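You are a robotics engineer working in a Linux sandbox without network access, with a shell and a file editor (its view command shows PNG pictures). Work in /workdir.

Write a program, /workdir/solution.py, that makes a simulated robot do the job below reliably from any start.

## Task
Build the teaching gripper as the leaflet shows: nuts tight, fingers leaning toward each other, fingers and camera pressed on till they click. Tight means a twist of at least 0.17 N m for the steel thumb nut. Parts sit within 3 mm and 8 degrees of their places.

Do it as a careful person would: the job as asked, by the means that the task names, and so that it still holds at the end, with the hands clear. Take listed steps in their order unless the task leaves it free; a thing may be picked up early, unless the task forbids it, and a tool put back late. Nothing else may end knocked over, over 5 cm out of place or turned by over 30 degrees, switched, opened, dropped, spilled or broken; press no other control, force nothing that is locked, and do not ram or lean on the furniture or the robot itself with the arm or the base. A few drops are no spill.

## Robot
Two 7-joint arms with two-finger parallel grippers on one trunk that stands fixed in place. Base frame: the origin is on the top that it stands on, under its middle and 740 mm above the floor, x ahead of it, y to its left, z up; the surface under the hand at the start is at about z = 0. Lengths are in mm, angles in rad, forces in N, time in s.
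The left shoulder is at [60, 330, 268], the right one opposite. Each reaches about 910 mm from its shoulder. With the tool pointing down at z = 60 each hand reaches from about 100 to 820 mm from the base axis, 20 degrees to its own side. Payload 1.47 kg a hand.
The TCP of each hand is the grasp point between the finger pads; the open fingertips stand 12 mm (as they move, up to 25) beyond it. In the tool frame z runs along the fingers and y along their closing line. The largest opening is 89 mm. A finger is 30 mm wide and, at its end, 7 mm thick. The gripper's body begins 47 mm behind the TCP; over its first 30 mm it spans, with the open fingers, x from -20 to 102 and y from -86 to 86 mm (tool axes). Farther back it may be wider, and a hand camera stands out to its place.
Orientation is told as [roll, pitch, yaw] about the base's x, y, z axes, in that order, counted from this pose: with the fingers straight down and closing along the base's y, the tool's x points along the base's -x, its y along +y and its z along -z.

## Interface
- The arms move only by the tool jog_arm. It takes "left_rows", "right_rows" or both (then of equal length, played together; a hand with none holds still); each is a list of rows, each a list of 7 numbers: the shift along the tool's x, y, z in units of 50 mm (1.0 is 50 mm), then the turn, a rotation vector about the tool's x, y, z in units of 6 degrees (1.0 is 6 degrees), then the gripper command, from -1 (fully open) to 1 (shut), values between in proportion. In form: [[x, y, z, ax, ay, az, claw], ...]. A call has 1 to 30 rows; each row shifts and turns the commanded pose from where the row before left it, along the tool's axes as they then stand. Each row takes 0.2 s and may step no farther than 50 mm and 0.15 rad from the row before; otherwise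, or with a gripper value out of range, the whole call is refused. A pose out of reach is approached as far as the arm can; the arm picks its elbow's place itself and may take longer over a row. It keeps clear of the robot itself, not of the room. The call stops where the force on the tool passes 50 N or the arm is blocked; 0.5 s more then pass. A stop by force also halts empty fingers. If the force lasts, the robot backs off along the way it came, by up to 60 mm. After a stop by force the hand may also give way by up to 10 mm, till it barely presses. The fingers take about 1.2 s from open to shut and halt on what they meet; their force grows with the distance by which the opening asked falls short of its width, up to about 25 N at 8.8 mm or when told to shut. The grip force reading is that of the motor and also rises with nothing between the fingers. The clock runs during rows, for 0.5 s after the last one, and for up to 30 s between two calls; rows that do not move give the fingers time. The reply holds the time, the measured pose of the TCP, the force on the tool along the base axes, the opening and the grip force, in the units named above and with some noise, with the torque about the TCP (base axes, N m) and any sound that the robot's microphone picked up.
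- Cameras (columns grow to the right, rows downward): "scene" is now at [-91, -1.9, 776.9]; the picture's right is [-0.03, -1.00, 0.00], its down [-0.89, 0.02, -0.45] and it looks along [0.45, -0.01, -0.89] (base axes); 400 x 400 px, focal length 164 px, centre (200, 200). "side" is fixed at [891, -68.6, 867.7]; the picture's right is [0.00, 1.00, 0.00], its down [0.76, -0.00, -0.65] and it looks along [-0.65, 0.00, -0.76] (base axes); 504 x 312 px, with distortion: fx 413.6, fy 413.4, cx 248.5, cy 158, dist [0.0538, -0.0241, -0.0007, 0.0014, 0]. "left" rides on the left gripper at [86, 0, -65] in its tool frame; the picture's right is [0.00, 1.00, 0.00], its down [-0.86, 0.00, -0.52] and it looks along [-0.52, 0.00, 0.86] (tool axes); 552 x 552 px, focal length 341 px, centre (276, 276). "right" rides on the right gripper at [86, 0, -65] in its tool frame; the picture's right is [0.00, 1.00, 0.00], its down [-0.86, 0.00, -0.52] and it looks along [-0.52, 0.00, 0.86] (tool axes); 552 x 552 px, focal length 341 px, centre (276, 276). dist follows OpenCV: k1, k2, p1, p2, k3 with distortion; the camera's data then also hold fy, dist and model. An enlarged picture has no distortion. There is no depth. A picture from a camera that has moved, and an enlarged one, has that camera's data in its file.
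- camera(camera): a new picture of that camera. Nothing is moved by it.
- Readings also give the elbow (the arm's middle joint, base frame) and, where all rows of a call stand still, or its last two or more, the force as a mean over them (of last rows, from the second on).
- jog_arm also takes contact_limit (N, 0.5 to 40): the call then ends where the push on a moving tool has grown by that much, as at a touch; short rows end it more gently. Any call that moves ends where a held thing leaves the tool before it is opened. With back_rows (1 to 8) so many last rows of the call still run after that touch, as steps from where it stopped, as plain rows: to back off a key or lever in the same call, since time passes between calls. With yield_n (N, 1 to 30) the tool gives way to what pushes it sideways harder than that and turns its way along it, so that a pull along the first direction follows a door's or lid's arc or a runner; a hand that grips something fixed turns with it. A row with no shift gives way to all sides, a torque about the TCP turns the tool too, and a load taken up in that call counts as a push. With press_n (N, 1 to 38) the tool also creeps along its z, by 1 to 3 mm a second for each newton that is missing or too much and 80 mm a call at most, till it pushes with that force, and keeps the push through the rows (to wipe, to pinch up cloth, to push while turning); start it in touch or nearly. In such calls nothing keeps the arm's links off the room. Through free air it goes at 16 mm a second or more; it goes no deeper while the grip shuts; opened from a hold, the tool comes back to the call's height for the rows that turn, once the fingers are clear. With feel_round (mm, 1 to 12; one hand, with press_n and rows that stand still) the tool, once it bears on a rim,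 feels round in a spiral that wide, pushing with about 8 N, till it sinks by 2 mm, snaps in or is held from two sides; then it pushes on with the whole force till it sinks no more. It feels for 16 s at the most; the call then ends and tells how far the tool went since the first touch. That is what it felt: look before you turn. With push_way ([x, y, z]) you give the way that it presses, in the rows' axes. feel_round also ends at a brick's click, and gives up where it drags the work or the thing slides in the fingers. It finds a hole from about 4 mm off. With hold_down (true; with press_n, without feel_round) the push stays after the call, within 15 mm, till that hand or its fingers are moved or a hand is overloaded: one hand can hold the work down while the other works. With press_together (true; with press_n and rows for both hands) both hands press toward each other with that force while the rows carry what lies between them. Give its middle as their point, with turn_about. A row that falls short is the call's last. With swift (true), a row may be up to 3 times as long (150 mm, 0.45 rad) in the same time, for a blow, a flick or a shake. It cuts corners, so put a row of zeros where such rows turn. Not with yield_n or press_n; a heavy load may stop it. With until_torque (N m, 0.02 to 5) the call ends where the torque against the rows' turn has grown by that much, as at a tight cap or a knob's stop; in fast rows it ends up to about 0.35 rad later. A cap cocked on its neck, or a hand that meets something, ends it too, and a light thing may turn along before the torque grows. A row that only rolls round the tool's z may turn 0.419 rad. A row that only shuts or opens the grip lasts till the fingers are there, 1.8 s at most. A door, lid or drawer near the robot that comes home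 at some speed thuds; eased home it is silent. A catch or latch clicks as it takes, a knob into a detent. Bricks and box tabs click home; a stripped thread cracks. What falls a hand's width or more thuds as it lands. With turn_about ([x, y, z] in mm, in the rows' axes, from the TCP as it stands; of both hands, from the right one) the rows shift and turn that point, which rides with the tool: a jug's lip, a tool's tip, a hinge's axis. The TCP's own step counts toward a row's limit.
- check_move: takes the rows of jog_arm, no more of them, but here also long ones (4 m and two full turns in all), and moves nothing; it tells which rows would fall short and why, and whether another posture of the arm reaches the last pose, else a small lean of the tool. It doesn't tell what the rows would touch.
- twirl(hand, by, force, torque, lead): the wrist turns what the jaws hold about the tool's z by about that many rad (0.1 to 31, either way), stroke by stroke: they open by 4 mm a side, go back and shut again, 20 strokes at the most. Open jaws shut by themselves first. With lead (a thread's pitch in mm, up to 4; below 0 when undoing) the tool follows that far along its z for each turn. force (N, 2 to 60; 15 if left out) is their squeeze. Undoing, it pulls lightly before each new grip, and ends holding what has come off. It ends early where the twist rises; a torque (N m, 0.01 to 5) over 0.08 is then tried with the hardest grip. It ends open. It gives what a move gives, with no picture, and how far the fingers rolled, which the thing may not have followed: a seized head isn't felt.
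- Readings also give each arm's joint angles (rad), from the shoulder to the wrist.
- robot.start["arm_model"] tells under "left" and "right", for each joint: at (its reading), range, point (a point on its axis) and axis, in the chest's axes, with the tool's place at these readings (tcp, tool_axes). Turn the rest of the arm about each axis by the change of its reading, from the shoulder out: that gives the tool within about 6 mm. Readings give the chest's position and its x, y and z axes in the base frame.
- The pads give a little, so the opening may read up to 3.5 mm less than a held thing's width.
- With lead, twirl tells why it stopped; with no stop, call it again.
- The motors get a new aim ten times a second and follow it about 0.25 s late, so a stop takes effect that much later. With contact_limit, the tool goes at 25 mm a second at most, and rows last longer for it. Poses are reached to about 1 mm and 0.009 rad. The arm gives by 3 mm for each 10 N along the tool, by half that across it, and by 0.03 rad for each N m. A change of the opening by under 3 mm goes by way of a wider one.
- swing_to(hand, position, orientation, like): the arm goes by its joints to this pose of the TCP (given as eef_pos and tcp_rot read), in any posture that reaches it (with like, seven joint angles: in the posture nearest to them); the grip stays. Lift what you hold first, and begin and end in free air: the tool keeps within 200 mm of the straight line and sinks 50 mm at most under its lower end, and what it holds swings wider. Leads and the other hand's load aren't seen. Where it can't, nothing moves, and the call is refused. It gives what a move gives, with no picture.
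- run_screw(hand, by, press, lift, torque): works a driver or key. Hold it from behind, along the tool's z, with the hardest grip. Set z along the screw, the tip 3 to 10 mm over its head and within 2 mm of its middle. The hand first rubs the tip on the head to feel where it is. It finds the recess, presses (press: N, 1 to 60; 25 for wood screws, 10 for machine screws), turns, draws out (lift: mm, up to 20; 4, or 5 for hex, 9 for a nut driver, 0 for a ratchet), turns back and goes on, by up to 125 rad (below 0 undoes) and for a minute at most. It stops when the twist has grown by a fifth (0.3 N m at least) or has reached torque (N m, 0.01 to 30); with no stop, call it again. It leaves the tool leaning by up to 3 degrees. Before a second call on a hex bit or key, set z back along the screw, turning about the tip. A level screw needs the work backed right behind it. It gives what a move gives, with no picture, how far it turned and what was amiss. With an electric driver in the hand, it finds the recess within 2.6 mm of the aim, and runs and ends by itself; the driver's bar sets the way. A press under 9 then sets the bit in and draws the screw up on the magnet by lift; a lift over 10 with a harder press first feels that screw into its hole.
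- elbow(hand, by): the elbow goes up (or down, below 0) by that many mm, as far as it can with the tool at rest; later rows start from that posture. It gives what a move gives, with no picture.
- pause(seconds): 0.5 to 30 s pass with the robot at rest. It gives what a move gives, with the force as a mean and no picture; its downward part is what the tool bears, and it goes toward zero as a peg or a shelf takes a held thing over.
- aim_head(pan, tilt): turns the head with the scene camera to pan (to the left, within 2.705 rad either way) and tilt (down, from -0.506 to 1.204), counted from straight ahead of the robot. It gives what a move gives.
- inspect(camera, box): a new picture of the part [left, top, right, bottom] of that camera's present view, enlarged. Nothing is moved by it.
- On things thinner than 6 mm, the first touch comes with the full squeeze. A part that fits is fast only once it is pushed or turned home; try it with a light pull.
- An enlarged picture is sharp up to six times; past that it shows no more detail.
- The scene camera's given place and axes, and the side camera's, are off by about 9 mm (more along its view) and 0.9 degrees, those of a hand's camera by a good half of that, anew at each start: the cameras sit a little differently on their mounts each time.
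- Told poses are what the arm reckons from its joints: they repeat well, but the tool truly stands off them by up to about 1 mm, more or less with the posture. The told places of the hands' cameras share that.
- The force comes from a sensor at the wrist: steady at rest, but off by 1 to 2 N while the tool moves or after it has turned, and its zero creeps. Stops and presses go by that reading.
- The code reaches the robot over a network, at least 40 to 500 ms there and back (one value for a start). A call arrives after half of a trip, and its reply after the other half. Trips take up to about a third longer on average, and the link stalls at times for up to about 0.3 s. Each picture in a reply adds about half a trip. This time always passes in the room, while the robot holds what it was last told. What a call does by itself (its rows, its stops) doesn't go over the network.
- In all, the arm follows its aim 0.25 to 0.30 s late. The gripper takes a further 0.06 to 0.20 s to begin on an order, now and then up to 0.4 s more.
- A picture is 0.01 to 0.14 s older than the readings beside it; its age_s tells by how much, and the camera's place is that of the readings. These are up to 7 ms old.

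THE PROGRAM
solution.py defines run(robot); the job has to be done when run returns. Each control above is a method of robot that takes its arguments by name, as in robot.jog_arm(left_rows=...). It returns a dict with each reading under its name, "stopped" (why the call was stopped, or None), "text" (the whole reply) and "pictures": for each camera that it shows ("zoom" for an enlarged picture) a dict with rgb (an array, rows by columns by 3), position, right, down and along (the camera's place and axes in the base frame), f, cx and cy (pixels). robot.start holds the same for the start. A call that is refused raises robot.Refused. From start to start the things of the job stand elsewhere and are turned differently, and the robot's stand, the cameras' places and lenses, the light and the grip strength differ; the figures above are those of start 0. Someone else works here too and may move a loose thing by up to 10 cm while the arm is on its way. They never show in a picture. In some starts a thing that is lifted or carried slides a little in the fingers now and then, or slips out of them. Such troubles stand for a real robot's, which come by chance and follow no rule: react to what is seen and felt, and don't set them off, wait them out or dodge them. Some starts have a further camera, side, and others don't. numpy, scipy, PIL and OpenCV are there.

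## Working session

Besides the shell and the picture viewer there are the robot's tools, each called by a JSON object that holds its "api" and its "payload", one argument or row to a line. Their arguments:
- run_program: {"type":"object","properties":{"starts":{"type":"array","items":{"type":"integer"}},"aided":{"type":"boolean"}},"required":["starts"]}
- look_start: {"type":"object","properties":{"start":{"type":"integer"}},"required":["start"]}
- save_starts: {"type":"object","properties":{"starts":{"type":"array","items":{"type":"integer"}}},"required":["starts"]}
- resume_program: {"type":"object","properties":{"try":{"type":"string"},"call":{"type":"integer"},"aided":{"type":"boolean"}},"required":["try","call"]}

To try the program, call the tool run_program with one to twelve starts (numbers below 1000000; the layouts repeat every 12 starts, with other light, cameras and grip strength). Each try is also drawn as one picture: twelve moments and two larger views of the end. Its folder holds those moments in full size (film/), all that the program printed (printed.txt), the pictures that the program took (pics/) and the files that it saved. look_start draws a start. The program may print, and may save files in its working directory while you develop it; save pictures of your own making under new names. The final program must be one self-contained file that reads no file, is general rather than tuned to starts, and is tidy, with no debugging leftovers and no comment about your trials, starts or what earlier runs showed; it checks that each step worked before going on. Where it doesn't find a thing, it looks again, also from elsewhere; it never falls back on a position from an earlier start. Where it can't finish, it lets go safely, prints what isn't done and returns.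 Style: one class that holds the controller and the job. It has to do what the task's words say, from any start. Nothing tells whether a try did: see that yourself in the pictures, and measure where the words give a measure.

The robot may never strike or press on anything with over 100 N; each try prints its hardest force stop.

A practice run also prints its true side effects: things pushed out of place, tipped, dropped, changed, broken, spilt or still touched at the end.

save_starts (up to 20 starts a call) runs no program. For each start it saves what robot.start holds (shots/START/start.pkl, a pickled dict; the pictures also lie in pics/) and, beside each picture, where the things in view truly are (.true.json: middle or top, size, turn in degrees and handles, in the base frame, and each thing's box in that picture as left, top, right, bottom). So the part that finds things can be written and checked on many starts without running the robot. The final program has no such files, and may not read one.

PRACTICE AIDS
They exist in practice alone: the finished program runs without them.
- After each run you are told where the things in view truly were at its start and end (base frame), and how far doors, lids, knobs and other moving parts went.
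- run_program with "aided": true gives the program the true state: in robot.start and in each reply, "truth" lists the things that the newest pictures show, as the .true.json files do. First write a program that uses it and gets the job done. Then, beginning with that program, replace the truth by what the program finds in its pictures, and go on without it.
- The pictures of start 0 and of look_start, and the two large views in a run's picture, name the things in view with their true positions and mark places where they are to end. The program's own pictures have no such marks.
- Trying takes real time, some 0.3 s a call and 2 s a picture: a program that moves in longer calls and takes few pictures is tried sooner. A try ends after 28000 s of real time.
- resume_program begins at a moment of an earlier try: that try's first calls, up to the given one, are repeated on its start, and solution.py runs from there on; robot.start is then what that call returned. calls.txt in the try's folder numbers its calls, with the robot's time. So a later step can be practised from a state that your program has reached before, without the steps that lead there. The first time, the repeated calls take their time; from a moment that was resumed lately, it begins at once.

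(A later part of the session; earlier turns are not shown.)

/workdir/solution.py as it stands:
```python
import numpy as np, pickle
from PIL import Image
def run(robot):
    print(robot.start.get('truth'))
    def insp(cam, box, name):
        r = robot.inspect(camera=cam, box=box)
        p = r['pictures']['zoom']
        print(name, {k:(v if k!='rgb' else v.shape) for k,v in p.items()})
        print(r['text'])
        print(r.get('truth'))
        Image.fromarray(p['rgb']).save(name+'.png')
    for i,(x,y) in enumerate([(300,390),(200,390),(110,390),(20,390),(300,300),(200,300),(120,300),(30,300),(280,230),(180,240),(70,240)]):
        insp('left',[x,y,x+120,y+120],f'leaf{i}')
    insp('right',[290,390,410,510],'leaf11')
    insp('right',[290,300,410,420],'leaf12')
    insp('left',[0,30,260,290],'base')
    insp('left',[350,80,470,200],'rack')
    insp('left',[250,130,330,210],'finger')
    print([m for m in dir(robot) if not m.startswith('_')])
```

View /workdir/pics/l1.png

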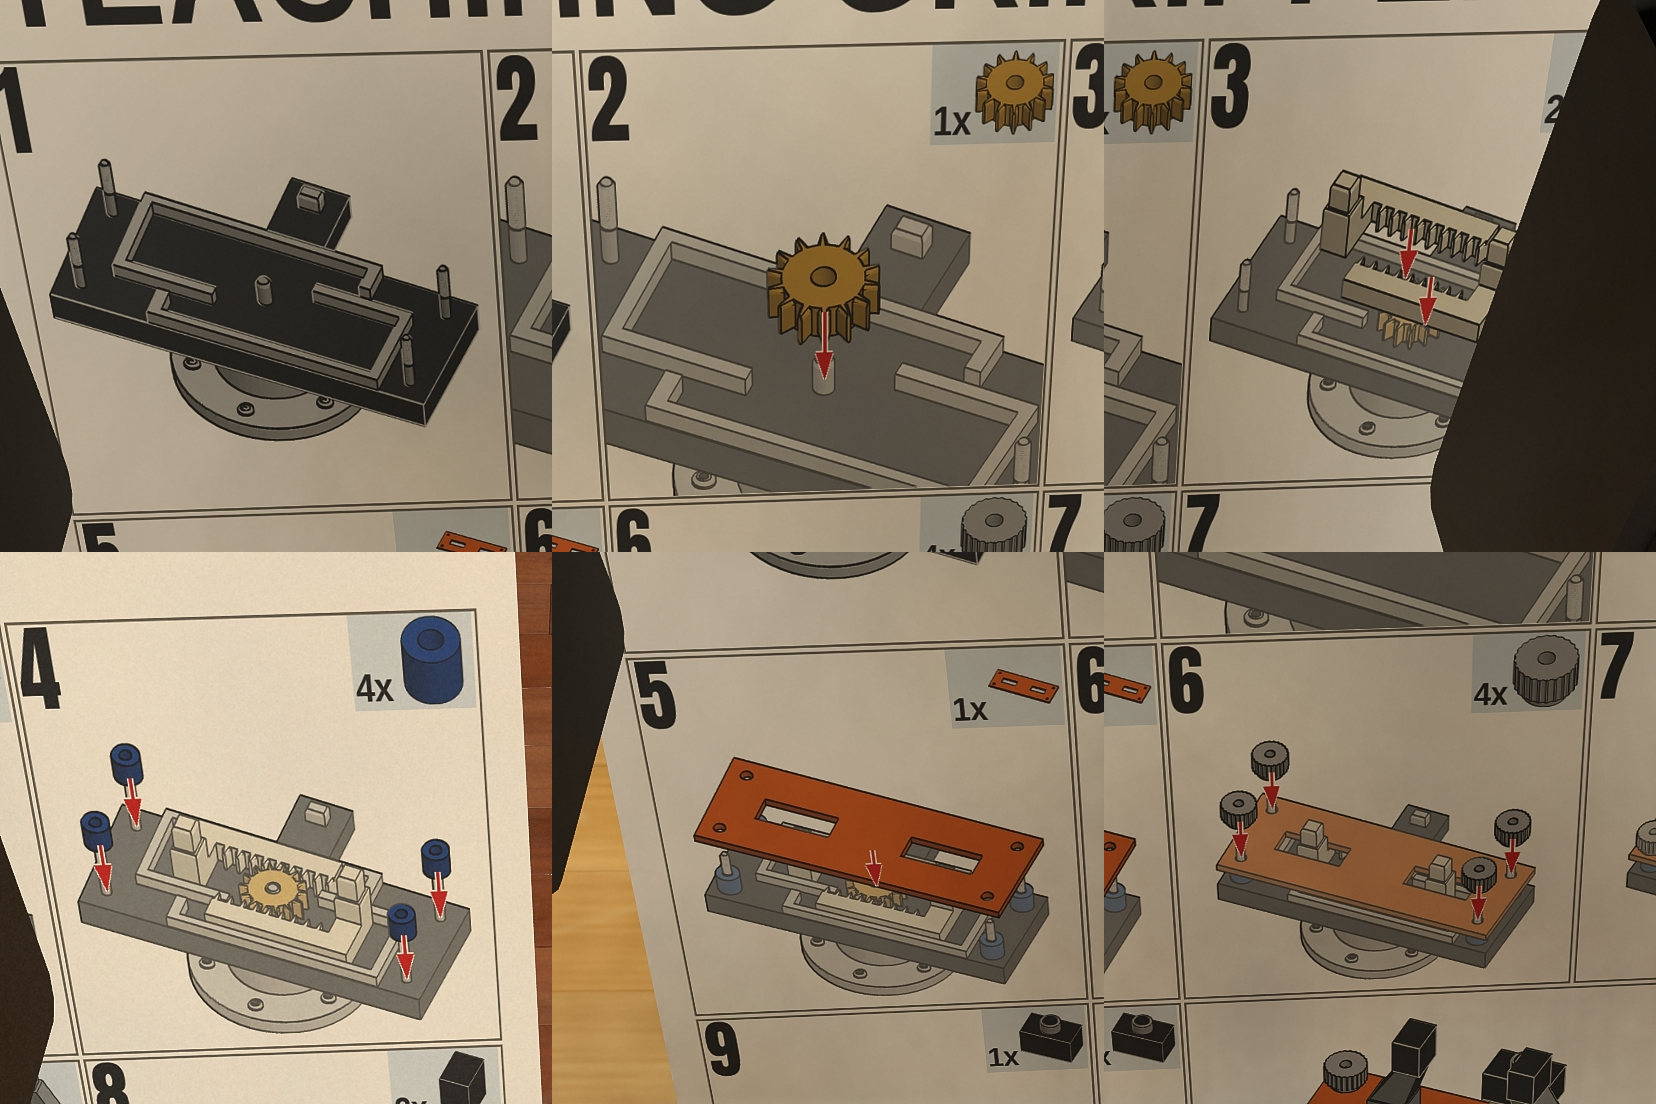

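View /workdir/pics/l2.png

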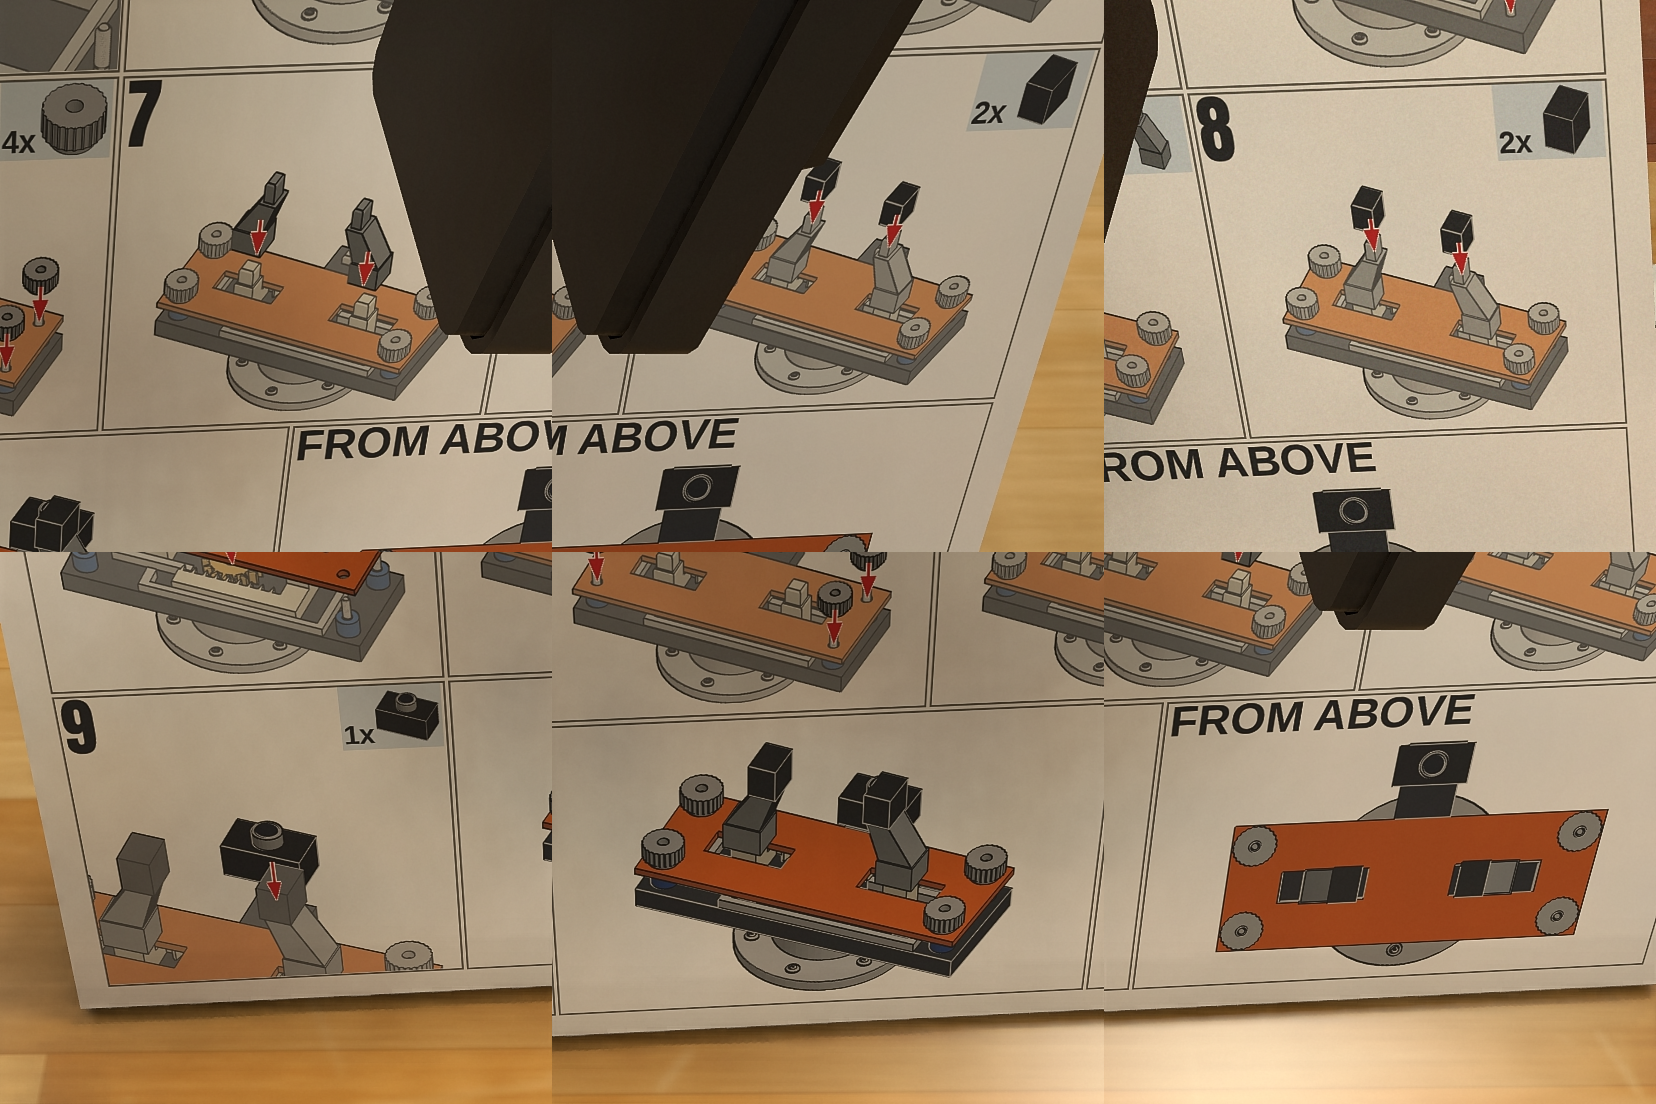

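View /workdir/pics/l3.png

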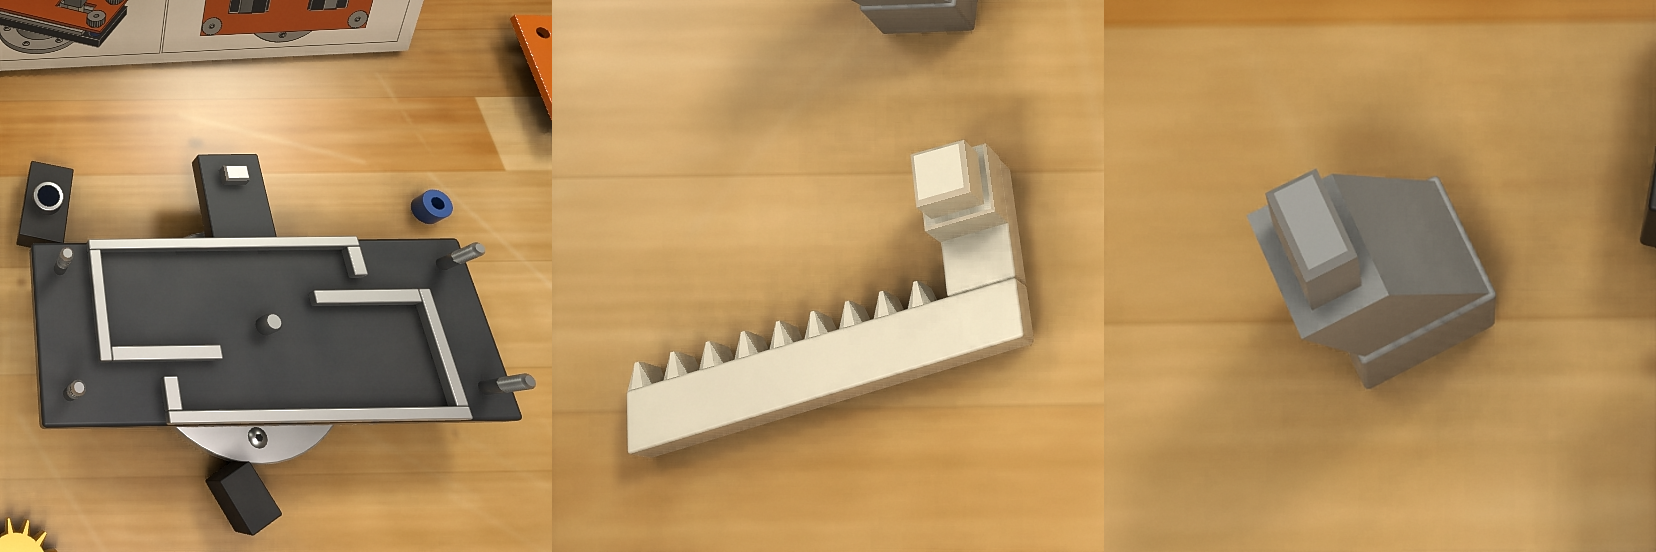

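```bash
cd /workdir && cat > /tmp/a.py <<'EOF'
import pickle,numpy as np
from scipy.spatial.transform import Rotation as Ro
np.set_printoptions(precision=4,suppress=True)
R0=np.diag([-1.,1,-1])
for s in range(12):
    d=pickle.load(open(f'shots/{s}/start.pkl','rb'))
    for h in ('left','right'):
        R=Ro.from_euler('xyz',d[h+'_tcp_rot']).as_matrix()@R0
        p=np.array(d[h+'_eef_pos']); c=d['pictures'][h]
        print(s,h,R.T@(c['position']-p), R.T@c['right'],R.T@c['along'], c['f'],c['cx'],c['cy'], d[h+'_joint angles'], d[h+'_tcp_rot'])
from PIL import Image
for h in ('left','right'):
    W=Image.new('RGB',(460*4,460*3))
    for s in range(12):
        W.paste(Image.open(f'shots/{s}/pics/000_{h}.png').resize((460,460),Image.LANCZOS),((s%4)*460,(s//4)*460))
    W.save(f'pics/{h}s.png')
EOF
python3 /tmp/a.py
```

```text
0 left [ 87.0035   1.1696 -65.2978] [-0.0008  1.     -0.0025] [-0.5188  0.0017  0.8549] 340.8 276.0 276.0 [1.072, -0.452, -0.407, 2.138, -0.178, 1.428, -2.417] [0.002, 0.0, -0.003]
0 right [ 86.4  -0.6 -63.7] [ 0.      1.     -0.0017] [-0.5185  0.0014  0.8551] 340.8 276.0 276.0 [1.105, -0.534, -0.436, 2.135, -0.218, 1.501, -2.403] [0.0, 0.0, 0.0]
1 left [ 85.9662  -0.9005 -64.974 ] [-0.      1.     -0.0014] [-0.5171  0.0012  0.8559] 340.8 276.0 276.0 [1.07, -0.407, -0.398, 2.136, -0.161, 1.386, -2.416] [0.002, -0.002, -0.005]
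1 right [ 85.837    0.3    -64.0866] [ 0.0001  1.     -0.0021] [-0.5168  0.0019  0.8561] 340.8 276.0 276.0 [1.438, -0.517, -0.855, 2.119, -0.391, 1.395, -2.416] [-0.002, -0.001, -0.002]
2 left [ 85.2994   0.3706 -65.5   ] [-0.0009  1.     -0.0016] [-0.5178  0.001   0.8555] 340.8 276.0 276.0 [1.059, -0.408, -0.401, 2.19, -0.161, 1.333, -2.414] [0.0, 0.0, 0.002]
2 right [ 87.2005   0.0894 -63.8999] [ 0.0012  1.     -0.0017] [-0.5183  0.002   0.8552] 340.8 276.0 276.0 [1.096, -0.576, -0.428, 2.107, -0.227, 1.567, -2.414] [0.002, 0.0, 0.003]
3 left [ 85.6079   0.7873 -65.2557] [0.0004 1.     0.0001] [-0.5174  0.0002  0.8558] 340.8 276.0 276.0 [0.899, -0.363, -0.258, 2.182, -0.098, 1.311, -2.463] [0.002, -0.003, -0.004]
3 right [ 86.7   0.2 -64.1] [ 0.0004  1.     -0.0005] [-0.5168  0.0006  0.8561] 340.8 276.0 276.0 [1.073, -0.504, -0.428, 2.22, -0.204, 1.391, -2.41] [0.0, 0.0, 0.0]
4 left [ 87.2  -0.6 -65. ] [0.0015 1.     0.0006] [-0.5172  0.0003  0.8558] 340.8 276.0 276.0 [0.876, -0.326, -0.225, 2.084, -0.072, 1.377, -2.463] [0.0, 0.0, 0.0]
4 right [ 85.6716   0.2    -64.2715] [0.0004 1.     0.0015] [-0.5166 -0.001   0.8562] 340.8 276.0 276.0 [1.269, -0.787, -0.737, 2.255, -0.497, 1.531, -2.421] [0.0, -0.002, 0.0]
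5 left [ 86.8695  -0.5041 -65.073 ] [ 0.0011  1.     -0.0006] [-0.517  0.001  0.856] 340.8 276.0 276.0 [0.862, -0.304, -0.204, 1.93, -0.061, 1.508, -2.47] [-0.002, -0.002, -0.002]
5 right [ 85.9002  -0.0998 -63.9999] [ 0.0008  1.     -0.0005] [-0.5175  0.0008  0.8558] 340.8 276.0 276.0 [1.319, -0.7, -0.782, 2.238, -0.476, 1.457, -2.412] [-0.002, 0.0, -0.002]
6 left [ 86.2   1.4 -65.3] [-0.0015  1.      0.0009] [-0.5173 -0.0015  0.8558] 340.8 276.0 276.0 [0.642, -0.428, -0.283, 2.189, -0.119, 1.367, -2.735] [0.0, 0.0, 0.0]
6 right [ 86.7     -0.4276 -63.7993] [-0.0008  1.      0.0016] [-0.5176 -0.0018  0.8556] 340.8 276.0 276.0 [1.412, -0.511, -0.843, 2.136, -0.384, 1.377, -2.428] [-0.002, 0.0, 0.0]
7 left [ 86.9   1.  -65.4] [-0.0027  1.     -0.0012] [-0.5161 -0.0004  0.8565] 340.8 276.0 276.0 [1.073, -0.494, -0.424, 2.208, -0.199, 1.393, -2.412] [0.0, 0.0, 0.0]
7 right [ 86.5705  -0.9734 -63.9733] [-0.0014  1.     -0.0023] [-0.5151  0.0013  0.8571] 340.8 276.0 276.0 [1.3, -0.717, -0.744, 2.189, -0.463, 1.527, -2.426] [0.0, -0.002, -0.002]
8 left [ 87.3   0.1 -65.1] [ 0.0009  1.     -0.0006] [-0.5169  0.001   0.8561] 340.8 276.0 276.0 [0.73, -0.316, 0.082, 1.932, 0.026, 1.525, -2.335] [0.0, 0.0, 0.0]
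8 right [ 85.7722  -0.0441 -63.9724] [-0.0005  1.      0.0003] [-0.5166 -0.0005  0.8562] 340.8 276.0 276.0 [1.084, -0.709, -0.426, 2.169, -0.272, 1.628, -2.405] [0.004, -0.002, 0.0]
9 left [ 86.1974  -1.3724 -65.2   ] [0.0015 1.     0.0004] [-0.5177  0.0005  0.8556] 340.8 276.0 276.0 [0.667, -0.316, -0.047, 2.155, -0.016, 1.3, -2.517] [0.0, 0.0, -0.002]
9 right [ 86.002   0.928 -64.2  ] [0.0017 1.     0.0009] [-0.5175  0.0001  0.8557] 340.8 276.0 276.0 [1.361, -0.648, -0.82, 2.231, -0.464, 1.408, -2.405] [0.0, 0.0, -0.002]
10 left [ 87.2693  -0.6049 -65.0736] [0.     1.     0.0003] [-0.5171 -0.0003  0.8559] 340.8 276.0 276.0 [0.459, 0.106, 0.218, 1.688, -0.024, 1.347, -2.463] [-0.002, -0.002, -0.002]
10 right [ 85.5  -0.2 -64.2] [-0.0003  1.      0.0013] [-0.5165 -0.0012  0.8563] 340.8 276.0 276.0 [-1.621, -0.323, 1.171, 1.852, 0.3, 1.426, 2.627] [0.0, 0.0, 0.0]
11 left [ 87.1696   0.4694 -65.2755] [0.0005 1.     0.0004] [-0.5167 -0.0001  0.8562] 340.8 276.0 276.0 [0.829, -0.251, -0.154, 1.957, -0.038, 1.431, -2.456] [-0.002, -0.002, 0.0]
11 right [ 86.101   -0.4278 -63.9   ] [-0.0002  1.     -0.0001] [-0.5179  0.0001  0.8555] 340.8 276.0 276.0 [1.286, -0.77, -0.764, 2.281, -0.504, 1.482, -2.412] [0.0, 0.0, 0.002]
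```

View /workdir/pics/lefts.png

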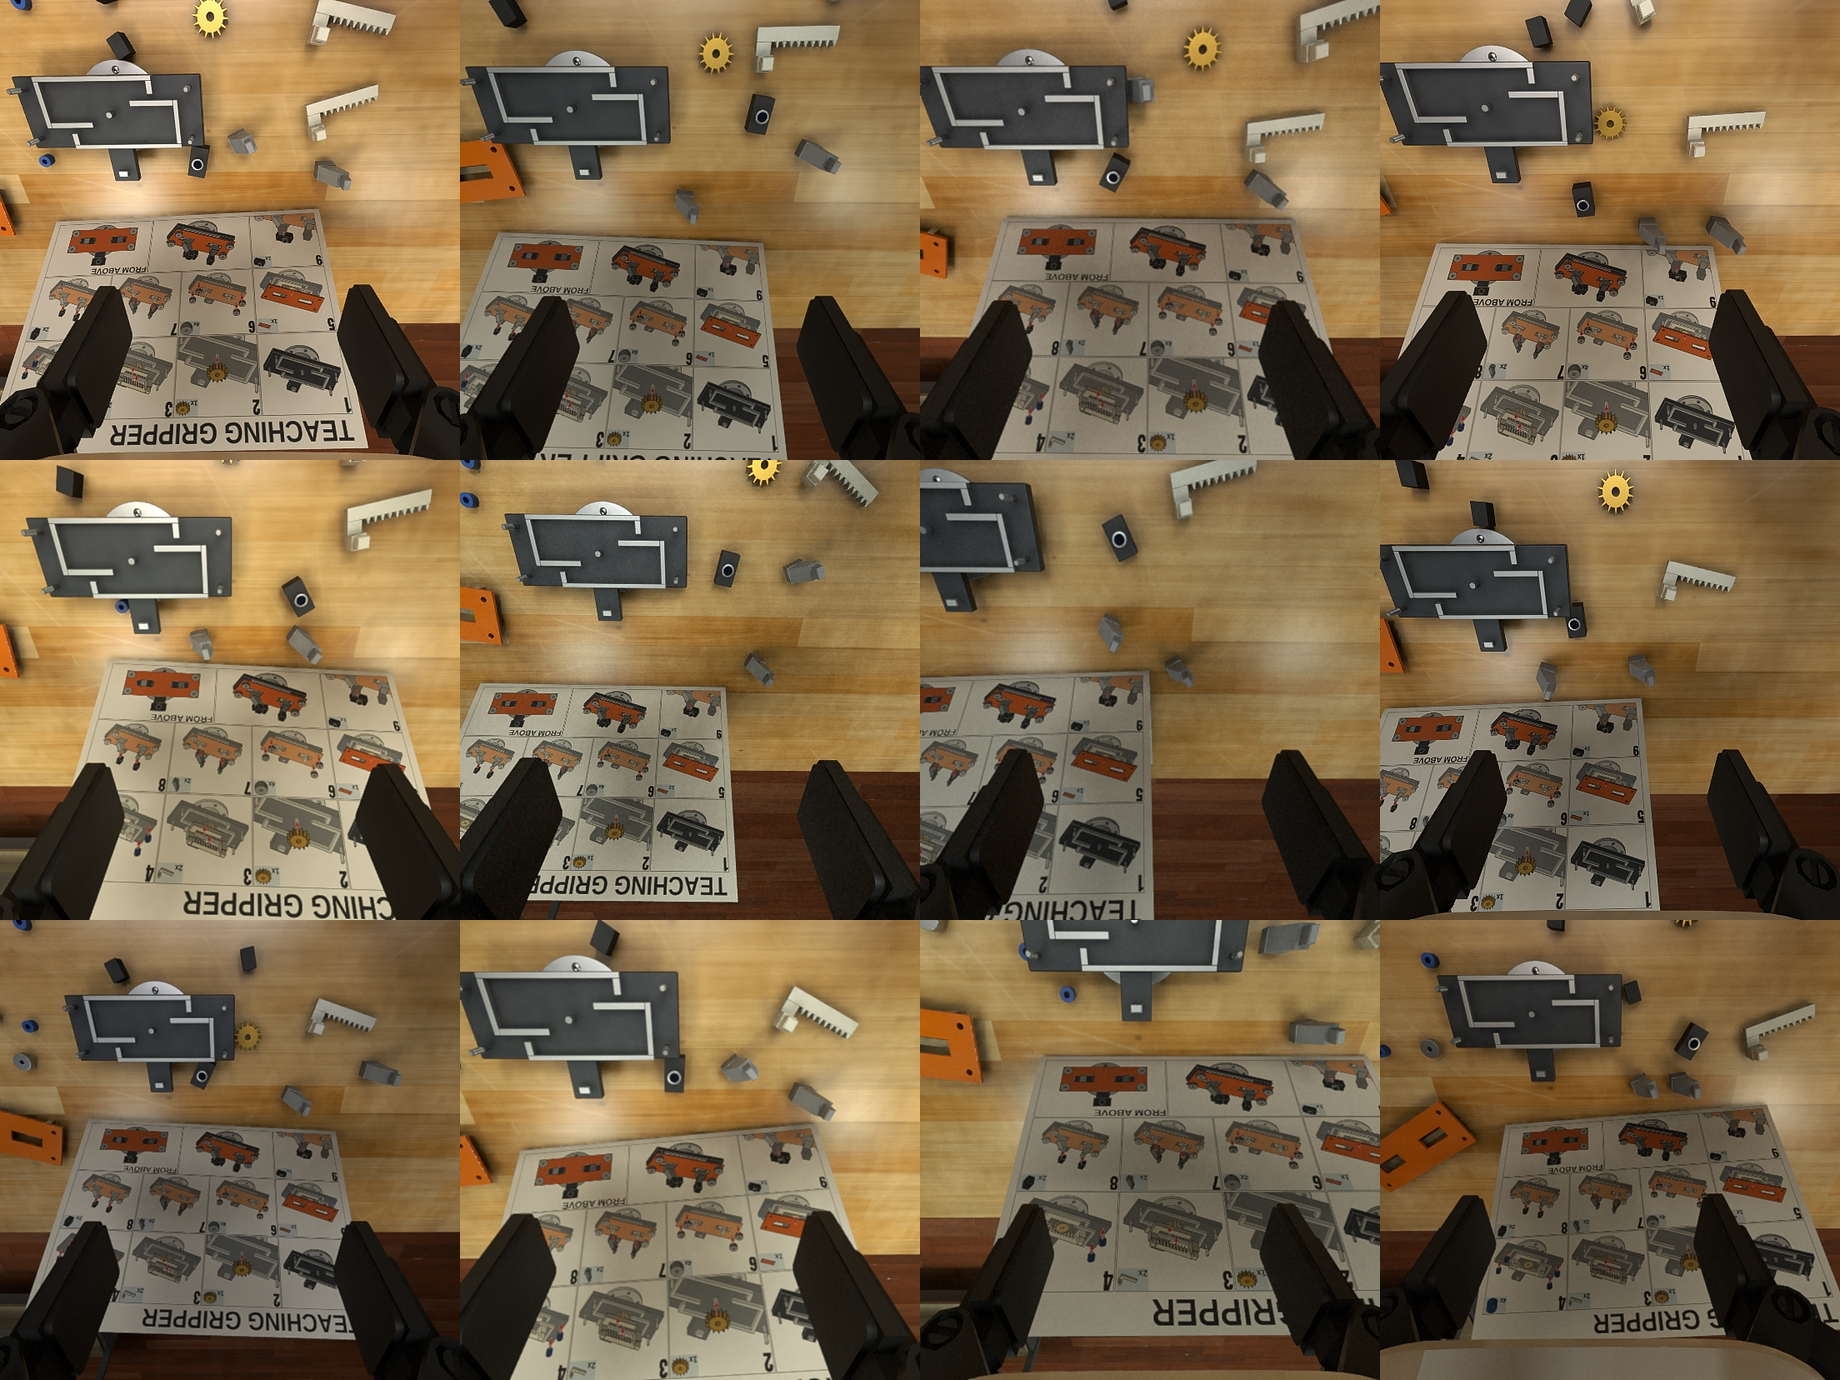

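View /workdir/runs/002_start0/film.png

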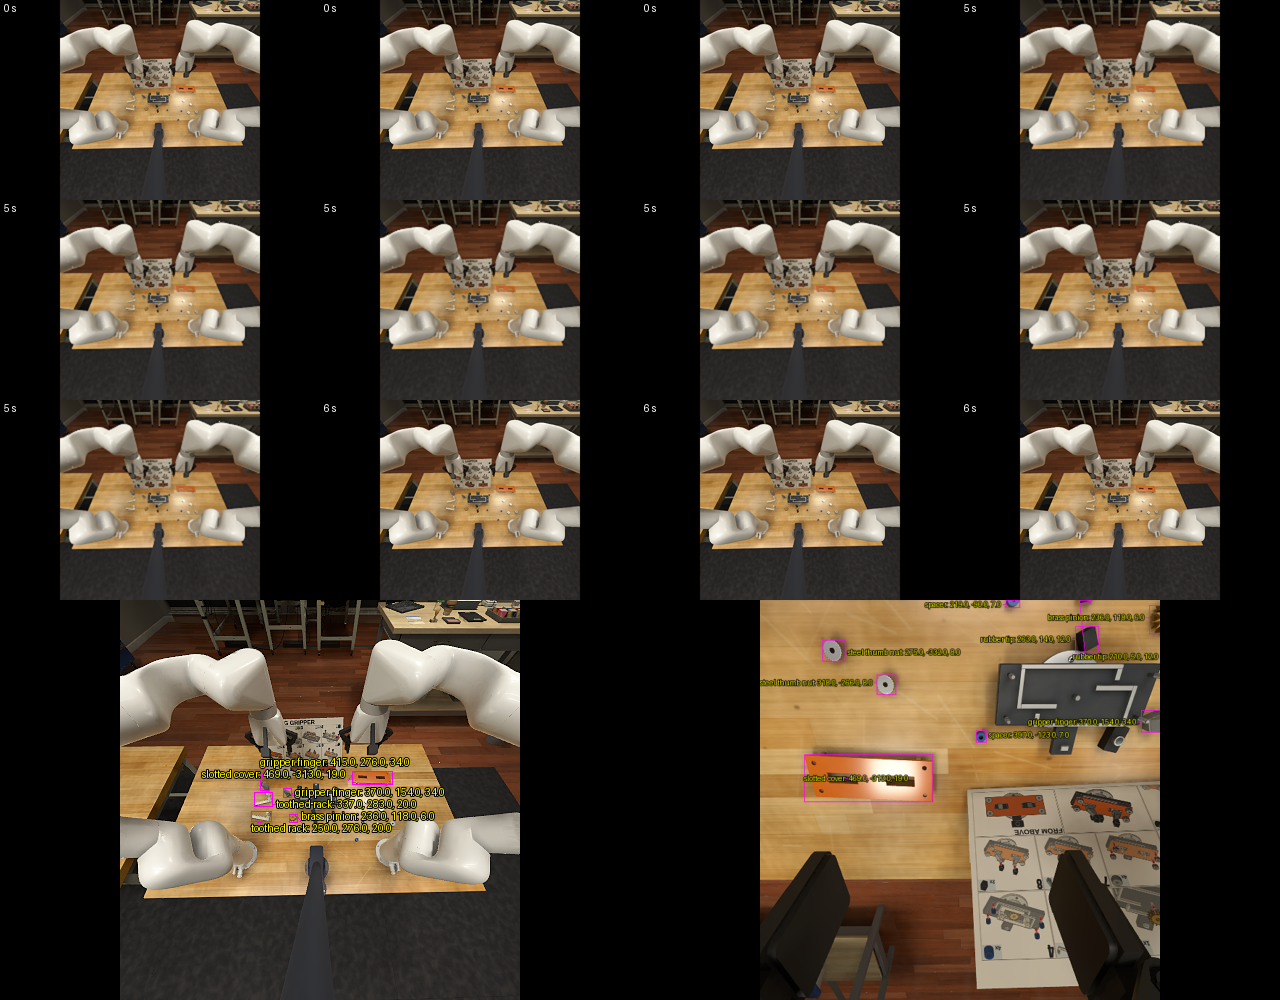

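```bash
mkdir -p /workdir/dev && cd /workdir && cat > dev/mini.py <<'EOF'
import numpy as np, pickle, time
from scipy.spatial.transform import Rotation as Ro
np.set_printoptions(precision=3,suppress=True,linewidth=200)
R0=np.diag([-1.,1,-1])
def Rz(a): return Ro.from_rotvec([0,0,a]).as_matrix()
def Ry(a): return Ro.from_rotvec([0,a,0]).as_matrix()
def Rx(a): return Ro.from_rotvec([a,0,0]).as_matrix()
def ori(yaw=0,pitch=0,roll=0): return Rz(np.radians(yaw))@Ry(np.radians(pitch))@Rx(np.radians(roll))@R0
CAMP=np.array([86.,0,-65]); CAMR=np.array([[0,1,0],[-.8557,0,-.5175],[-.5175,0,.8557]]).T
class C:
    def __init__(s,robot):
        s.r=robot; s.last=robot.start; s.claw={'left':-1,'right':-1}; s.n=0; s.log=[]
    def pose(s,h):
        return np.array(s.last[h+'_eef_pos']), Ro.from_euler('xyz',s.last[h+'_tcp_rot']).as_matrix()@R0
    def rows(s,h,way,step=40,turn=.14):
        p,R=s.pose(h); out=[]
        for q,Q in way:
            q=np.array(q,float)
            rv=Ro.from_matrix(R.T@Q).as_rotvec()
            n=int(max(1,np.ceil(np.linalg.norm(q-p)/step),np.ceil(np.linalg.norm(rv)/turn)))
            dR=Ro.from_rotvec(rv/n).as_matrix()
            for i in range(n):
                out.append([*(R.T@(q-p)/n/50),*(np.degrees(rv/n)/6),s.claw[h]]); R=R@dR
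            p=q
        return [[float(x) for x in r] for r in out]
    def jog(s,h,rows,**k):
        for i in range(0,len(rows),30):
            t=time.time(); t0=s.last['time']
            s.last=s.r.jog_arm(**{h+'_rows':rows[i:i+30]},**k)
            if s.last['stopped']: print('STOP',s.last['stopped']); break
        return s.last
    def go(s,h,p,R,step=40,**k):
        t=time.time(); t0=s.last['time']
        s.jog(h,s.rows(h,[(p,R)],step),**k)
        q,Q=s.pose(h)
        print('go',h,np.array(p),'err',q-p,np.degrees(Ro.from_matrix(Q@R.T).as_rotvec()),'F',s.last[h+'_wrist_force'],'J',s.last[h+'_joint angles'],'real %.1f sim %.1f'%(time.time()-t,s.last['time']-t0))
        return s.last
    def shot(s,h,name,target=None,size=None):
        t=time.time()
        if target is None:
            r=s.r.camera(camera=h); pic=r['pictures'][h]
        else:
            p,R=s.pose(h); c=(R@CAMR).T@(np.array(target)-p-R@CAMP)
            u,v=276+341*c[:2]/c[2]; w=max(46,341*size/2/c[2])
            u=np.clip(u,w,552-w); v=np.clip(v,w,552-w)
            r=s.r.inspect(camera=h,box=[int(u-w),int(v-w),int(u-w)+int(2*w),int(v-w)+int(2*w)]); pic=r['pictures']['zoom']
        d=dict(pic); d['hand']=h; d['tool']=s.pose(h); d['name']=name; d['joints']=s.last[h+'_joint angles']; d['opening']=s.last[h+'_opening']; d['truth']=r.get('truth')
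        p,R=s.pose(h)
        print('shot',name,R.T@(pic['position']-p),R.T@pic['along'],'real %.1f'%(time.time()-t))
        pickle.dump(d,open(f'shot_{s.n:03d}_{name}.pkl','wb')); s.n+=1
        return d
    def view(s,h,target,dist,yaw,pitch,roll=0,off=10):
        R=ori(yaw,pitch,roll); a=np.radians(off)
        d=R@CAMR@np.array([0,-np.sin(a),np.cos(a)])
        return np.array(target)-d*dist-R@CAMP,R
EOF
cat dev/mini.py - > solution.py <<'EOF'
def run(robot):
    c=C(robot)
    r=c.go('right',[300,-350,330],ori())
    print(r['text']); print(r.keys(), r['pictures'].keys())
    r=c.go('left',[350,140,300],ori())
    for i in range(4):
        r=c.jog('left',[[0,0,0,0,0,0,-1]]); print(r['time'],r['left_eef_pos'],r['left_tcp_rot'],r['left_wrist_force'])
    for i in range(6):
        r=c.jog('left',[[0.004,0,0,0,0,0,-1]]); print(r['time'],r['left_eef_pos'],r['left_tcp_rot'],r['left_wrist_force'])
    for i in range(3):
        r=c.go('left',[350,100,250],ori())
    r=robot.pause(seconds=1); print(r['text']); c.last=r
    r=robot.camera(camera='left'); print(r['text'], r.keys())
    B=[335,0,60]
    for yaw,pitch in [(0,15),(-45,0),(-90,15),(-90,-15),(45,10),(0,-10)]:
        p,R=c.view('left',B,240,yaw,pitch)
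        print(robot.check_move(left_rows=c.rows('left',[(p,R)]))['text'])
        c.go('left',p,R)
        c.shot('left','base')
        c.last=robot.pause(seconds=.5)
        c.shot('left','basez',B,130)
EOF
```

```text
(no output)
```

{"api": "run_program", "payload": {
  "starts": [0]
}}

```text
start 0: the program ran to its end; ended at 39 s after 47 calls; force stops 0; side effects: none; picture: runs/003_start0/film.png
truly, at the start (base frame, mm): brass pinion middle [236.0, 118.0, 6.0], turned -108.0 degrees; toothed rack middle [250.0, 276.0, 20.0], turned -101.0 degrees; toothed rack middle [337.0, 283.0, 20.0], turned -75.0 degrees; spacer middle [219.0, -90.0, 7.0], turned -117.0 degrees; spacer middle [120.0, -188.0, 7.0], turned -117.0 degrees; spacer middle [397.0, -123.0, 7.0], turned -89.0 degrees; spacer middle [207.0, -229.0, 7.0], turned -99.0 degrees; slotted cover middle [469.0, -313.0, 19.0], turned -93.0 degrees; rubber tip middle [263.0, 14.0, 12.0], turned -63.0 degrees; rubber tip middle [210.0, 5.0, 12.0], turned -77.0 degrees; steel thumb nut middle [187.0, -294.0, 8.0], turned -122.0 degrees; steel thumb nut middle [194.0, -372.0, 8.0], turned -90.0 degrees; steel thumb nut middle [318.0, -266.0, 8.0], turned -79.0 degrees; steel thumb nut middle [275.0, -332.0, 8.0], turned -117.0 degrees; gripper finger middle [370.0, 154.0, 34.0], turned -64.0 degrees; gripper finger middle [415.0, 276.0, 34.0], turned -88.0 degrees
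truly, at the end (base frame, mm): brass pinion middle [236.0, 118.0, 6.0], turned -108.0 degrees; toothed rack middle [250.0, 276.0, 20.0], turned -101.0 degrees; toothed rack middle [337.0, 283.0, 20.0], turned -75.0 degrees; spacer middle [219.0, -90.0, 7.0], turned -117.0 degrees; spacer middle [120.0, -188.0, 7.0], turned -117.0 degrees; spacer middle [397.0, -123.0, 7.0], turned -89.0 degrees; spacer middle [207.0, -229.0, 7.0], turned -99.0 degrees; slotted cover middle [469.0, -313.0, 19.0], turned -93.0 degrees; rubber tip middle [263.0, 14.0, 12.0], turned -63.0 degrees; rubber tip middle [210.0, 5.0, 12.0], turned -77.0 degrees; steel thumb nut middle [187.0, -294.0, 8.0], turned -122.0 degrees; steel thumb nut middle [194.0, -372.0, 8.0], turned -90.0 degrees; steel thumb nut middle [318.0, -266.0, 8.0], turned -79.0 degrees; steel thumb nut middle [275.0, -332.0, 8.0], turned -117.0 degrees; gripper finger middle [370.0, 154.0, 34.0], turned -64.0 degrees; gripper finger middle [415.0, 276.0, 34.0], turned -88.0 degrees
3, -348.8, 330.4]
right_tcp_rot: [0.0, 0.0, 0.0]
right_wrist_force: [0.2, 0.1, -0.2]
right_mean force: [0.19, -0.12, -0.01]
right_moment: [-0.01, 0.04, 0.01]
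right_opening: 88.8
right_grasp_force: 0.1
right_joint angles: [0.866, -1.03, -0.511, 2.379, -0.438, 1.716, -2.625]
right_elbow: [-68.0, -520.0, 458.0]
chest position: [0.1, -0.1, 267.9]
chest axes: [[1.0, 0.0, 0.0], [0.0, 1.0, 0.0], [0.0, 0.0, 1.0]]
head pan, tilt: [-0.028, 1.098]
taken dict_keys(['stopped', 'text', 'taken', 'pictures'])
every row is in reach
go left [375.475   0.    213.572] err [-0.175 -0.4    0.128] [-0.056 -0.16  -0.386] F [0.1, -0.1, -0.2] J [1.133, 0.133, -0.429, 1.915, 0.229, 1.314, -2.527] real 0.8 sim 1.5
shot base [ 87.343   1.06  -64.896] [-0.519  0.     0.855] real 0.6
shot basez [ 86.883   0.801 -65.334] [-0.518  0.002  0.856] real 0.6
every row is in reach
go left [334.539   0.461 218.815] err [-0.439 -0.161  0.085] [0.405 0.    0.022] F [0.5, 0.4, -0.4] J [1.201, -0.124, -0.311, 2.199, -0.047, 1.068, -3.009] real 1.0 sim 2.2
shot base [ 87.23    0.148 -65.065] [-0.517  0.002  0.856] real 0.7
shot basez [ 87.36    0.331 -64.889] [-0.518  0.001  0.856] real 0.5
every row is in reach
go left [335.    -40.475 213.572] err [-0.1   -0.425 -0.472] [-0.275  0.    -0.184] F [0.5, 1.0, -0.1] J [2.979, -0.986, -1.452, 1.787, -0.953, 1.805, -3.06] real 1.4 sim 2.6
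shot base [ 87.615  -0.618 -65.067] [-0.515  0.001  0.857] real 0.6
shot basez [ 87.371  -0.45  -64.924] [-0.516  0.002  0.857] real 0.6
every row is in reach
go left [335.     41.734 213.235] err [0.5   0.366 0.065] [-0.298  0.166 -0.228] F [0.0, 0.5, -0.6] J [2.347, -1.524, -1.093, 2.379, -1.197, 1.59, -3.065] real 1.0 sim 1.7
shot base [ 86.762  -0.42  -65.615] [-0.514  0.     0.858] real 0.8
shot basez [ 87.011  -0.549 -65.469] [-0.515  0.     0.857] real 0.5
every row is in reach
go left [354.047  19.047 216.515] err [-0.347  0.153 -0.115] [-0.017 -0.142  0.283] F [0.2, -0.7, -0.2] J [2.382, -1.018, -1.272, 2.155, -0.82, 1.381, -0.915] real 2.9 sim 4.3
shot base [ 86.104   1.269 -65.153] [-0.52  -0.001  0.854] real 0.7
shot basez [ 86.073   1.195 -65.363] [-0.52  -0.     0.854] real 0.5
every row is in reach
go left [306.781   0.    216.289] err [-0.581  0.5   -0.089] [-0.    -0.199 -0.286] F [0.5, -0.2, -0.2] J [2.512, -0.969, -1.159, 2.278, -1.04, 1.485, -1.396] real 1.4 sim 2.3
shot base [ 86.719   1.415 -65.286] [-0.518  0.002  0.855] real 0.6
shot basez [ 86.65    1.313 -65.077] [-0.519  0.002  0.855] real 0.6
```

```bash
cd /workdir; ls runs/003*; cat runs/003*/printed.txt
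```

```text
calls.txt
film
film.png
pics
printed.txt
shot_000_base.pkl
shot_001_basez.pkl
shot_002_base.pkl
shot_003_basez.pkl
shot_004_base.pkl
shot_005_basez.pkl
shot_006_base.pkl
shot_007_basez.pkl
shot_008_base.pkl
shot_009_basez.pkl
shot_010_base.pkl
shot_011_basez.pkl
solution.py
go right [ 300 -350  330] err [0.6 1.  0.7] [0. 0. 0.] F [0.8, -0.2, 0.1] J [0.866, -1.03, -0.513, 2.377, -0.44, 1.717, -2.625] real 1.1 sim 2.4
time: 2.4
left_eef_pos: [364.8, 141.7, 331.4]
left_tcp_rot: [0.004, 0.0, -0.003]
left_wrist_force: [0.1, 0.0, -0.4]
left_moment: [0.0, 0.02, 0.0]
left_opening: 88.8
left_grasp_force: 0.1
left_joint angles: [1.072, -0.452, -0.407, 2.138, -0.178, 1.428, -2.417]
left_elbow: [38.1, 414.0, 552.9]
right_eef_pos: [300.6, -349.0, 330.7]
right_tcp_rot: [0.0, 0.0, 0.0]
right_wrist_force: [0.8, -0.2, 0.1]
right_moment: [0.03, 0.12, -0.01]
right_opening: 88.8
right_grasp_force: 0.1
right_joint angles: [0.866, -1.03, -0.513, 2.377, -0.44, 1.717, -2.625]
right_elbow: [-68.0, -520.0, 458.0]
right joints allow a turn about the tool's z of: [6.283, -1.571]
chest position: [0.1, -0.1, 267.9]
chest axes: [[1.0, 0.0, 0.0], [0.0, 1.0, 0.0], [0.0, 0.0, 1.0]]
head pan, tilt: [-0.028, 1.098]
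dict_keys(['stopped', 'text', 'time', 'left_eef_pos', 'left_tcp_rot', 'left_wrist_force', 'left_moment', 'left_opening', 'left_grasp_force', 'left_joint angles', 'left_elbow', 'right_eef_pos', 'right_tcp_rot', 'right_wrist_force', 'right_moment', 'right_opening', 'right_grasp_force', 'right_joint angles', 'right_elbow', "right joints allow a turn about the tool's z of", 'chest position', 'chest axes', 'head pan, tilt', 'pictures']) dict_keys([])
go left [350 140 300] err [ 0.1 -0.4  0.2] [ 0.229 -0.115 -0.172] F [0.1, 0.2, -0.4] J [1.065, -0.492, -0.386, 2.26, -0.187, 1.347, -2.384] real 0.5 sim 0.9
4.1 [350.2, 139.7, 300.2] [0.002, 0.0, -0.003] [0.0, 0.0, -0.3]
5.0 [350.2, 139.7, 300.2] [0.004, 0.0, -0.003] [0.0, -0.1, -0.3]
5.9 [350.2, 139.7, 300.2] [0.004, 0.0, -0.003] [0.2, -0.1, -0.4]
6.7 [350.2, 139.7, 300.2] [0.004, 0.0, -0.003] [0.0, 0.1, -0.3]
7.6 [350.2, 139.7, 300.2] [0.004, 0.0, -0.003] [-0.1, -0.1, -0.4]
8.4 [348.9, 139.7, 300.1] [0.004, 0.0, -0.003] [0.0, -0.1, -0.3]
9.3 [348.9, 139.7, 300.1] [0.004, 0.0, -0.003] [-0.2, -0.3, -0.2]
10.1 [348.9, 139.7, 300.1] [0.004, 0.0, -0.003] [0.0, -0.1, -0.3]
11.0 [348.9, 139.7, 300.1] [0.004, 0.0, -0.003] [0.0, 0.0, -0.4]
11.9 [348.9, 139.7, 300.1] [0.004, 0.0, -0.003] [0.0, 0.0, -0.3]
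go left [350 100 250] err [-0.6 -0.4  0. ] [-0.286  0.115 -0.172] F [-0.5, 0.0, -0.9] J [1.096, -0.382, -0.379, 2.328, -0.143, 1.171, -2.346] real 0.6 sim 1.1
go left [350 100 250] err [0.5 0.6 0.3] [0.115 0.    0.286] F [-0.2, -0.3, -0.2] J [1.094, -0.379, -0.375, 2.325, -0.148, 1.176, -2.337] real 0.4 sim 0.8
go left [350 100 250] err [ 0.3 -0.6  0.4] [0.115 0.    0.286] F [0.1, -0.1, -0.2] J [1.094, -0.375, -0.375, 2.323, -0.147, 1.175, -2.335] real 0.5 sim 0.9
time: 16.3
left_eef_pos: [350.3, 99.5, 250.4]
left_tcp_rot: [0.0, 0.0, 0.005]
left_wrist_force: [0.1, -0.1, -0.3]
left_mean force: [0.16, -0.11, -0.19]
left_moment: [0.01, 0.02, 0.0]
left_opening: 88.8
left_grasp_force: 0.0
left_joint angles: [1.094, -0.375, -0.375, 2.323, -0.147, 1.175, -2.335]
left_elbow: [49.0, 394.0, 558.9]
right_eef_pos: [300.3, -348.8, 330.4]
right_tcp_rot: [0.0, 0.0, 0.0]
right_wrist_force: [0.2, 0.1, -0.2]
right_mean force: [0.19, -0.12, -0.01]
right_moment: [-0.01, 0.04, 0.01]
right_opening: 88.8
right_grasp_force: 0.1
right_joint angles: [0.866, -1.03, -0.511, 2.379, -0.438, 1.716, -2.625]
right_elbow: [-68.0, -520.0, 458.0]
chest position: [0.1, -0.1, 267.9]
chest axes: [[1.0, 0.0, 0.0], [0.0, 1.0, 0.0], [0.0, 0.0, 1.0]]
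head pan, tilt: [-0.028, 1.098]
taken dict_keys(['stopped', 'text', 'taken', 'pictures'])
every row is in reach
go left [375.475   0.    213.572] err [-0.175 -0.4    0.128] [-0.056 -0.16  -0.386] F [0.1, -0.1, -0.2] J [1.133, 0.133, -0.429, 1.915, 0.229, 1.314, -2.527] real 0.8 sim 1.5
shot base [ 87.343   1.06  -64.896] [-0.519  0.     0.855] real 0.6
shot basez [ 86.883   0.801 -65.334] [-0.518  0.002  0.856] real 0.6
every row is in reach
go left [334.539   0.461 218.815] err [-0.439 -0.161  0.085] [0.405 0.    0.022] F [0.5, 0.4, -0.4] J [1.201, -0.124, -0.311, 2.199, -0.047, 1.068, -3.009] real 1.0 sim 2.2
shot base [ 87.23    0.148 -65.065] [-0.517  0.002  0.856] real 0.7
shot basez [ 87.36    0.331 -64.889] [-0.518  0.001  0.856] real 0.5
every row is in reach
go left [335.    -40.475 213.572] err [-0.1   -0.425 -0.472] [-0.275  0.    -0.184] F [0.5, 1.0, -0.1] J [2.979, -0.986, -1.452, 1.787, -0.953, 1.805, -3.06] real 1.4 sim 2.6
shot base [ 87.615  -0.618 -65.067] [-0.515  0.001  0.857] real 0.6
shot basez [ 87.371  -0.45  -64.924] [-0.516  0.002  0.857] real 0.6
every row is in reach
go left [335.     41.734 213.235] err [0.5   0.366 0.065] [-0.298  0.166 -0.228] F [0.0, 0.5, -0.6] J [2.347, -1.524, -1.093, 2.379, -1.197, 1.59, -3.065] real 1.0 sim 1.7
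shot base [ 86.762  -0.42  -65.615] [-0.514  0.     0.858] real 0.8
shot basez [ 87.011  -0.549 -65.469] [-0.515  0.     0.857] real 0.5
every row is in reach
go left [354.047  19.047 216.515] err [-0.347  0.153 -0.115] [-0.017 -0.142  0.283] F [0.2, -0.7, -0.2] J [2.382, -1.018, -1.272, 2.155, -0.82, 1.381, -0.915] real 2.9 sim 4.3
shot base [ 86.104   1.269 -65.153] [-0.52  -0.001  0.854] real 0.7
shot basez [ 86.073   1.195 -65.363] [-0.52  -0.     0.854] real 0.5
every row is in reach
go left [306.781   0.    216.289] err [-0.581  0.5   -0.089] [-0.    -0.199 -0.286] F [0.5, -0.2, -0.2] J [2.512, -0.969, -1.159, 2.278, -1.04, 1.485, -1.396] real 1.4 sim 2.3
shot base [ 86.719   1.415 -65.286] [-0.518  0.002  0.855] real 0.6
shot basez [ 86.65    1.313 -65.077] [-0.519  0.002  0.855] real 0.6
```

```bash
cd /workdir && cat dev/mini.py - > solution.py <<'EOF'
import cv2
def run(robot):
    c=C(robot)
    r=c.go('right',[300,-350,330],ori())
    r=c.go('left',[420,0,150],ori())
    robot.pause(seconds=1)
    def snap():
        pic=robot.inspect(camera='left',box=[226,20,326,120])['pictures']['zoom']
        return pic
    p0=snap(); g0=cv2.GaussianBlur(p0['rgb'].mean(2).astype(np.float32),(0,0),2)
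    W=np.eye(2,3,dtype=np.float32)
    def rep(tag):
        nonlocal W
        p=snap(); g=cv2.GaussianBlur(p['rgb'].mean(2).astype(np.float32),(0,0),2)
        try:
            _,W=cv2.findTransformECC(g0,g,W,cv2.MOTION_EUCLIDEAN,(3,100,1e-6))
        except Exception as e: print('ecc fail')
        sh=W@[276,276,1]-276
        d=p0['along']+p0['right']*(276-p0['cx'])/p0['f']+p0['down']*(276-p0['cy'])/p0['f']
        X=p0['position']+d*(65-p0['position'][2])/d[2]
        q=X-p['position']; pred=np.array([p['cx']+p['f']*(q@p['right'])/(q@p['along']),p['cy']+p['f']*(q@p['down'])/(q@p['along'])])-276
        r=c.last
        print(tag,r['left_eef_pos'],r['left_tcp_rot'],p['position'],'%.4f %.4f'%tuple(p['along'][:2]),'shift',sh.round(1),'pred',pred.round(1),r['left_joint angles'])
    rep('0')
    for i in range(3):
        c.jog('left',[[0,0,0,0,0,0,-1]]); rep('z')
    for i in range(12):
        c.jog('left',[[0.004,0,0,0,0,0,-1]]); rep('x')
    for i in range(6):
        c.jog('left',[[-0.008,0,0,0,0,0,-1]]); rep('-x')
    for i in range(8):
        c.jog('left',[[0,0.004,0,0,0,0,-1]]); rep('y')
    for i in range(3):
        c.jog('left',[[0,-0.02,0,0,0,0,-1]]); rep('-y')
    for i in range(3):
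        c.jog('left',[[0,0.002,0,0,0,0,-1]]*10); rep('y10')
        c.last=robot.pause(seconds=1); rep('p')
EOF
```

```text
(no output)
```

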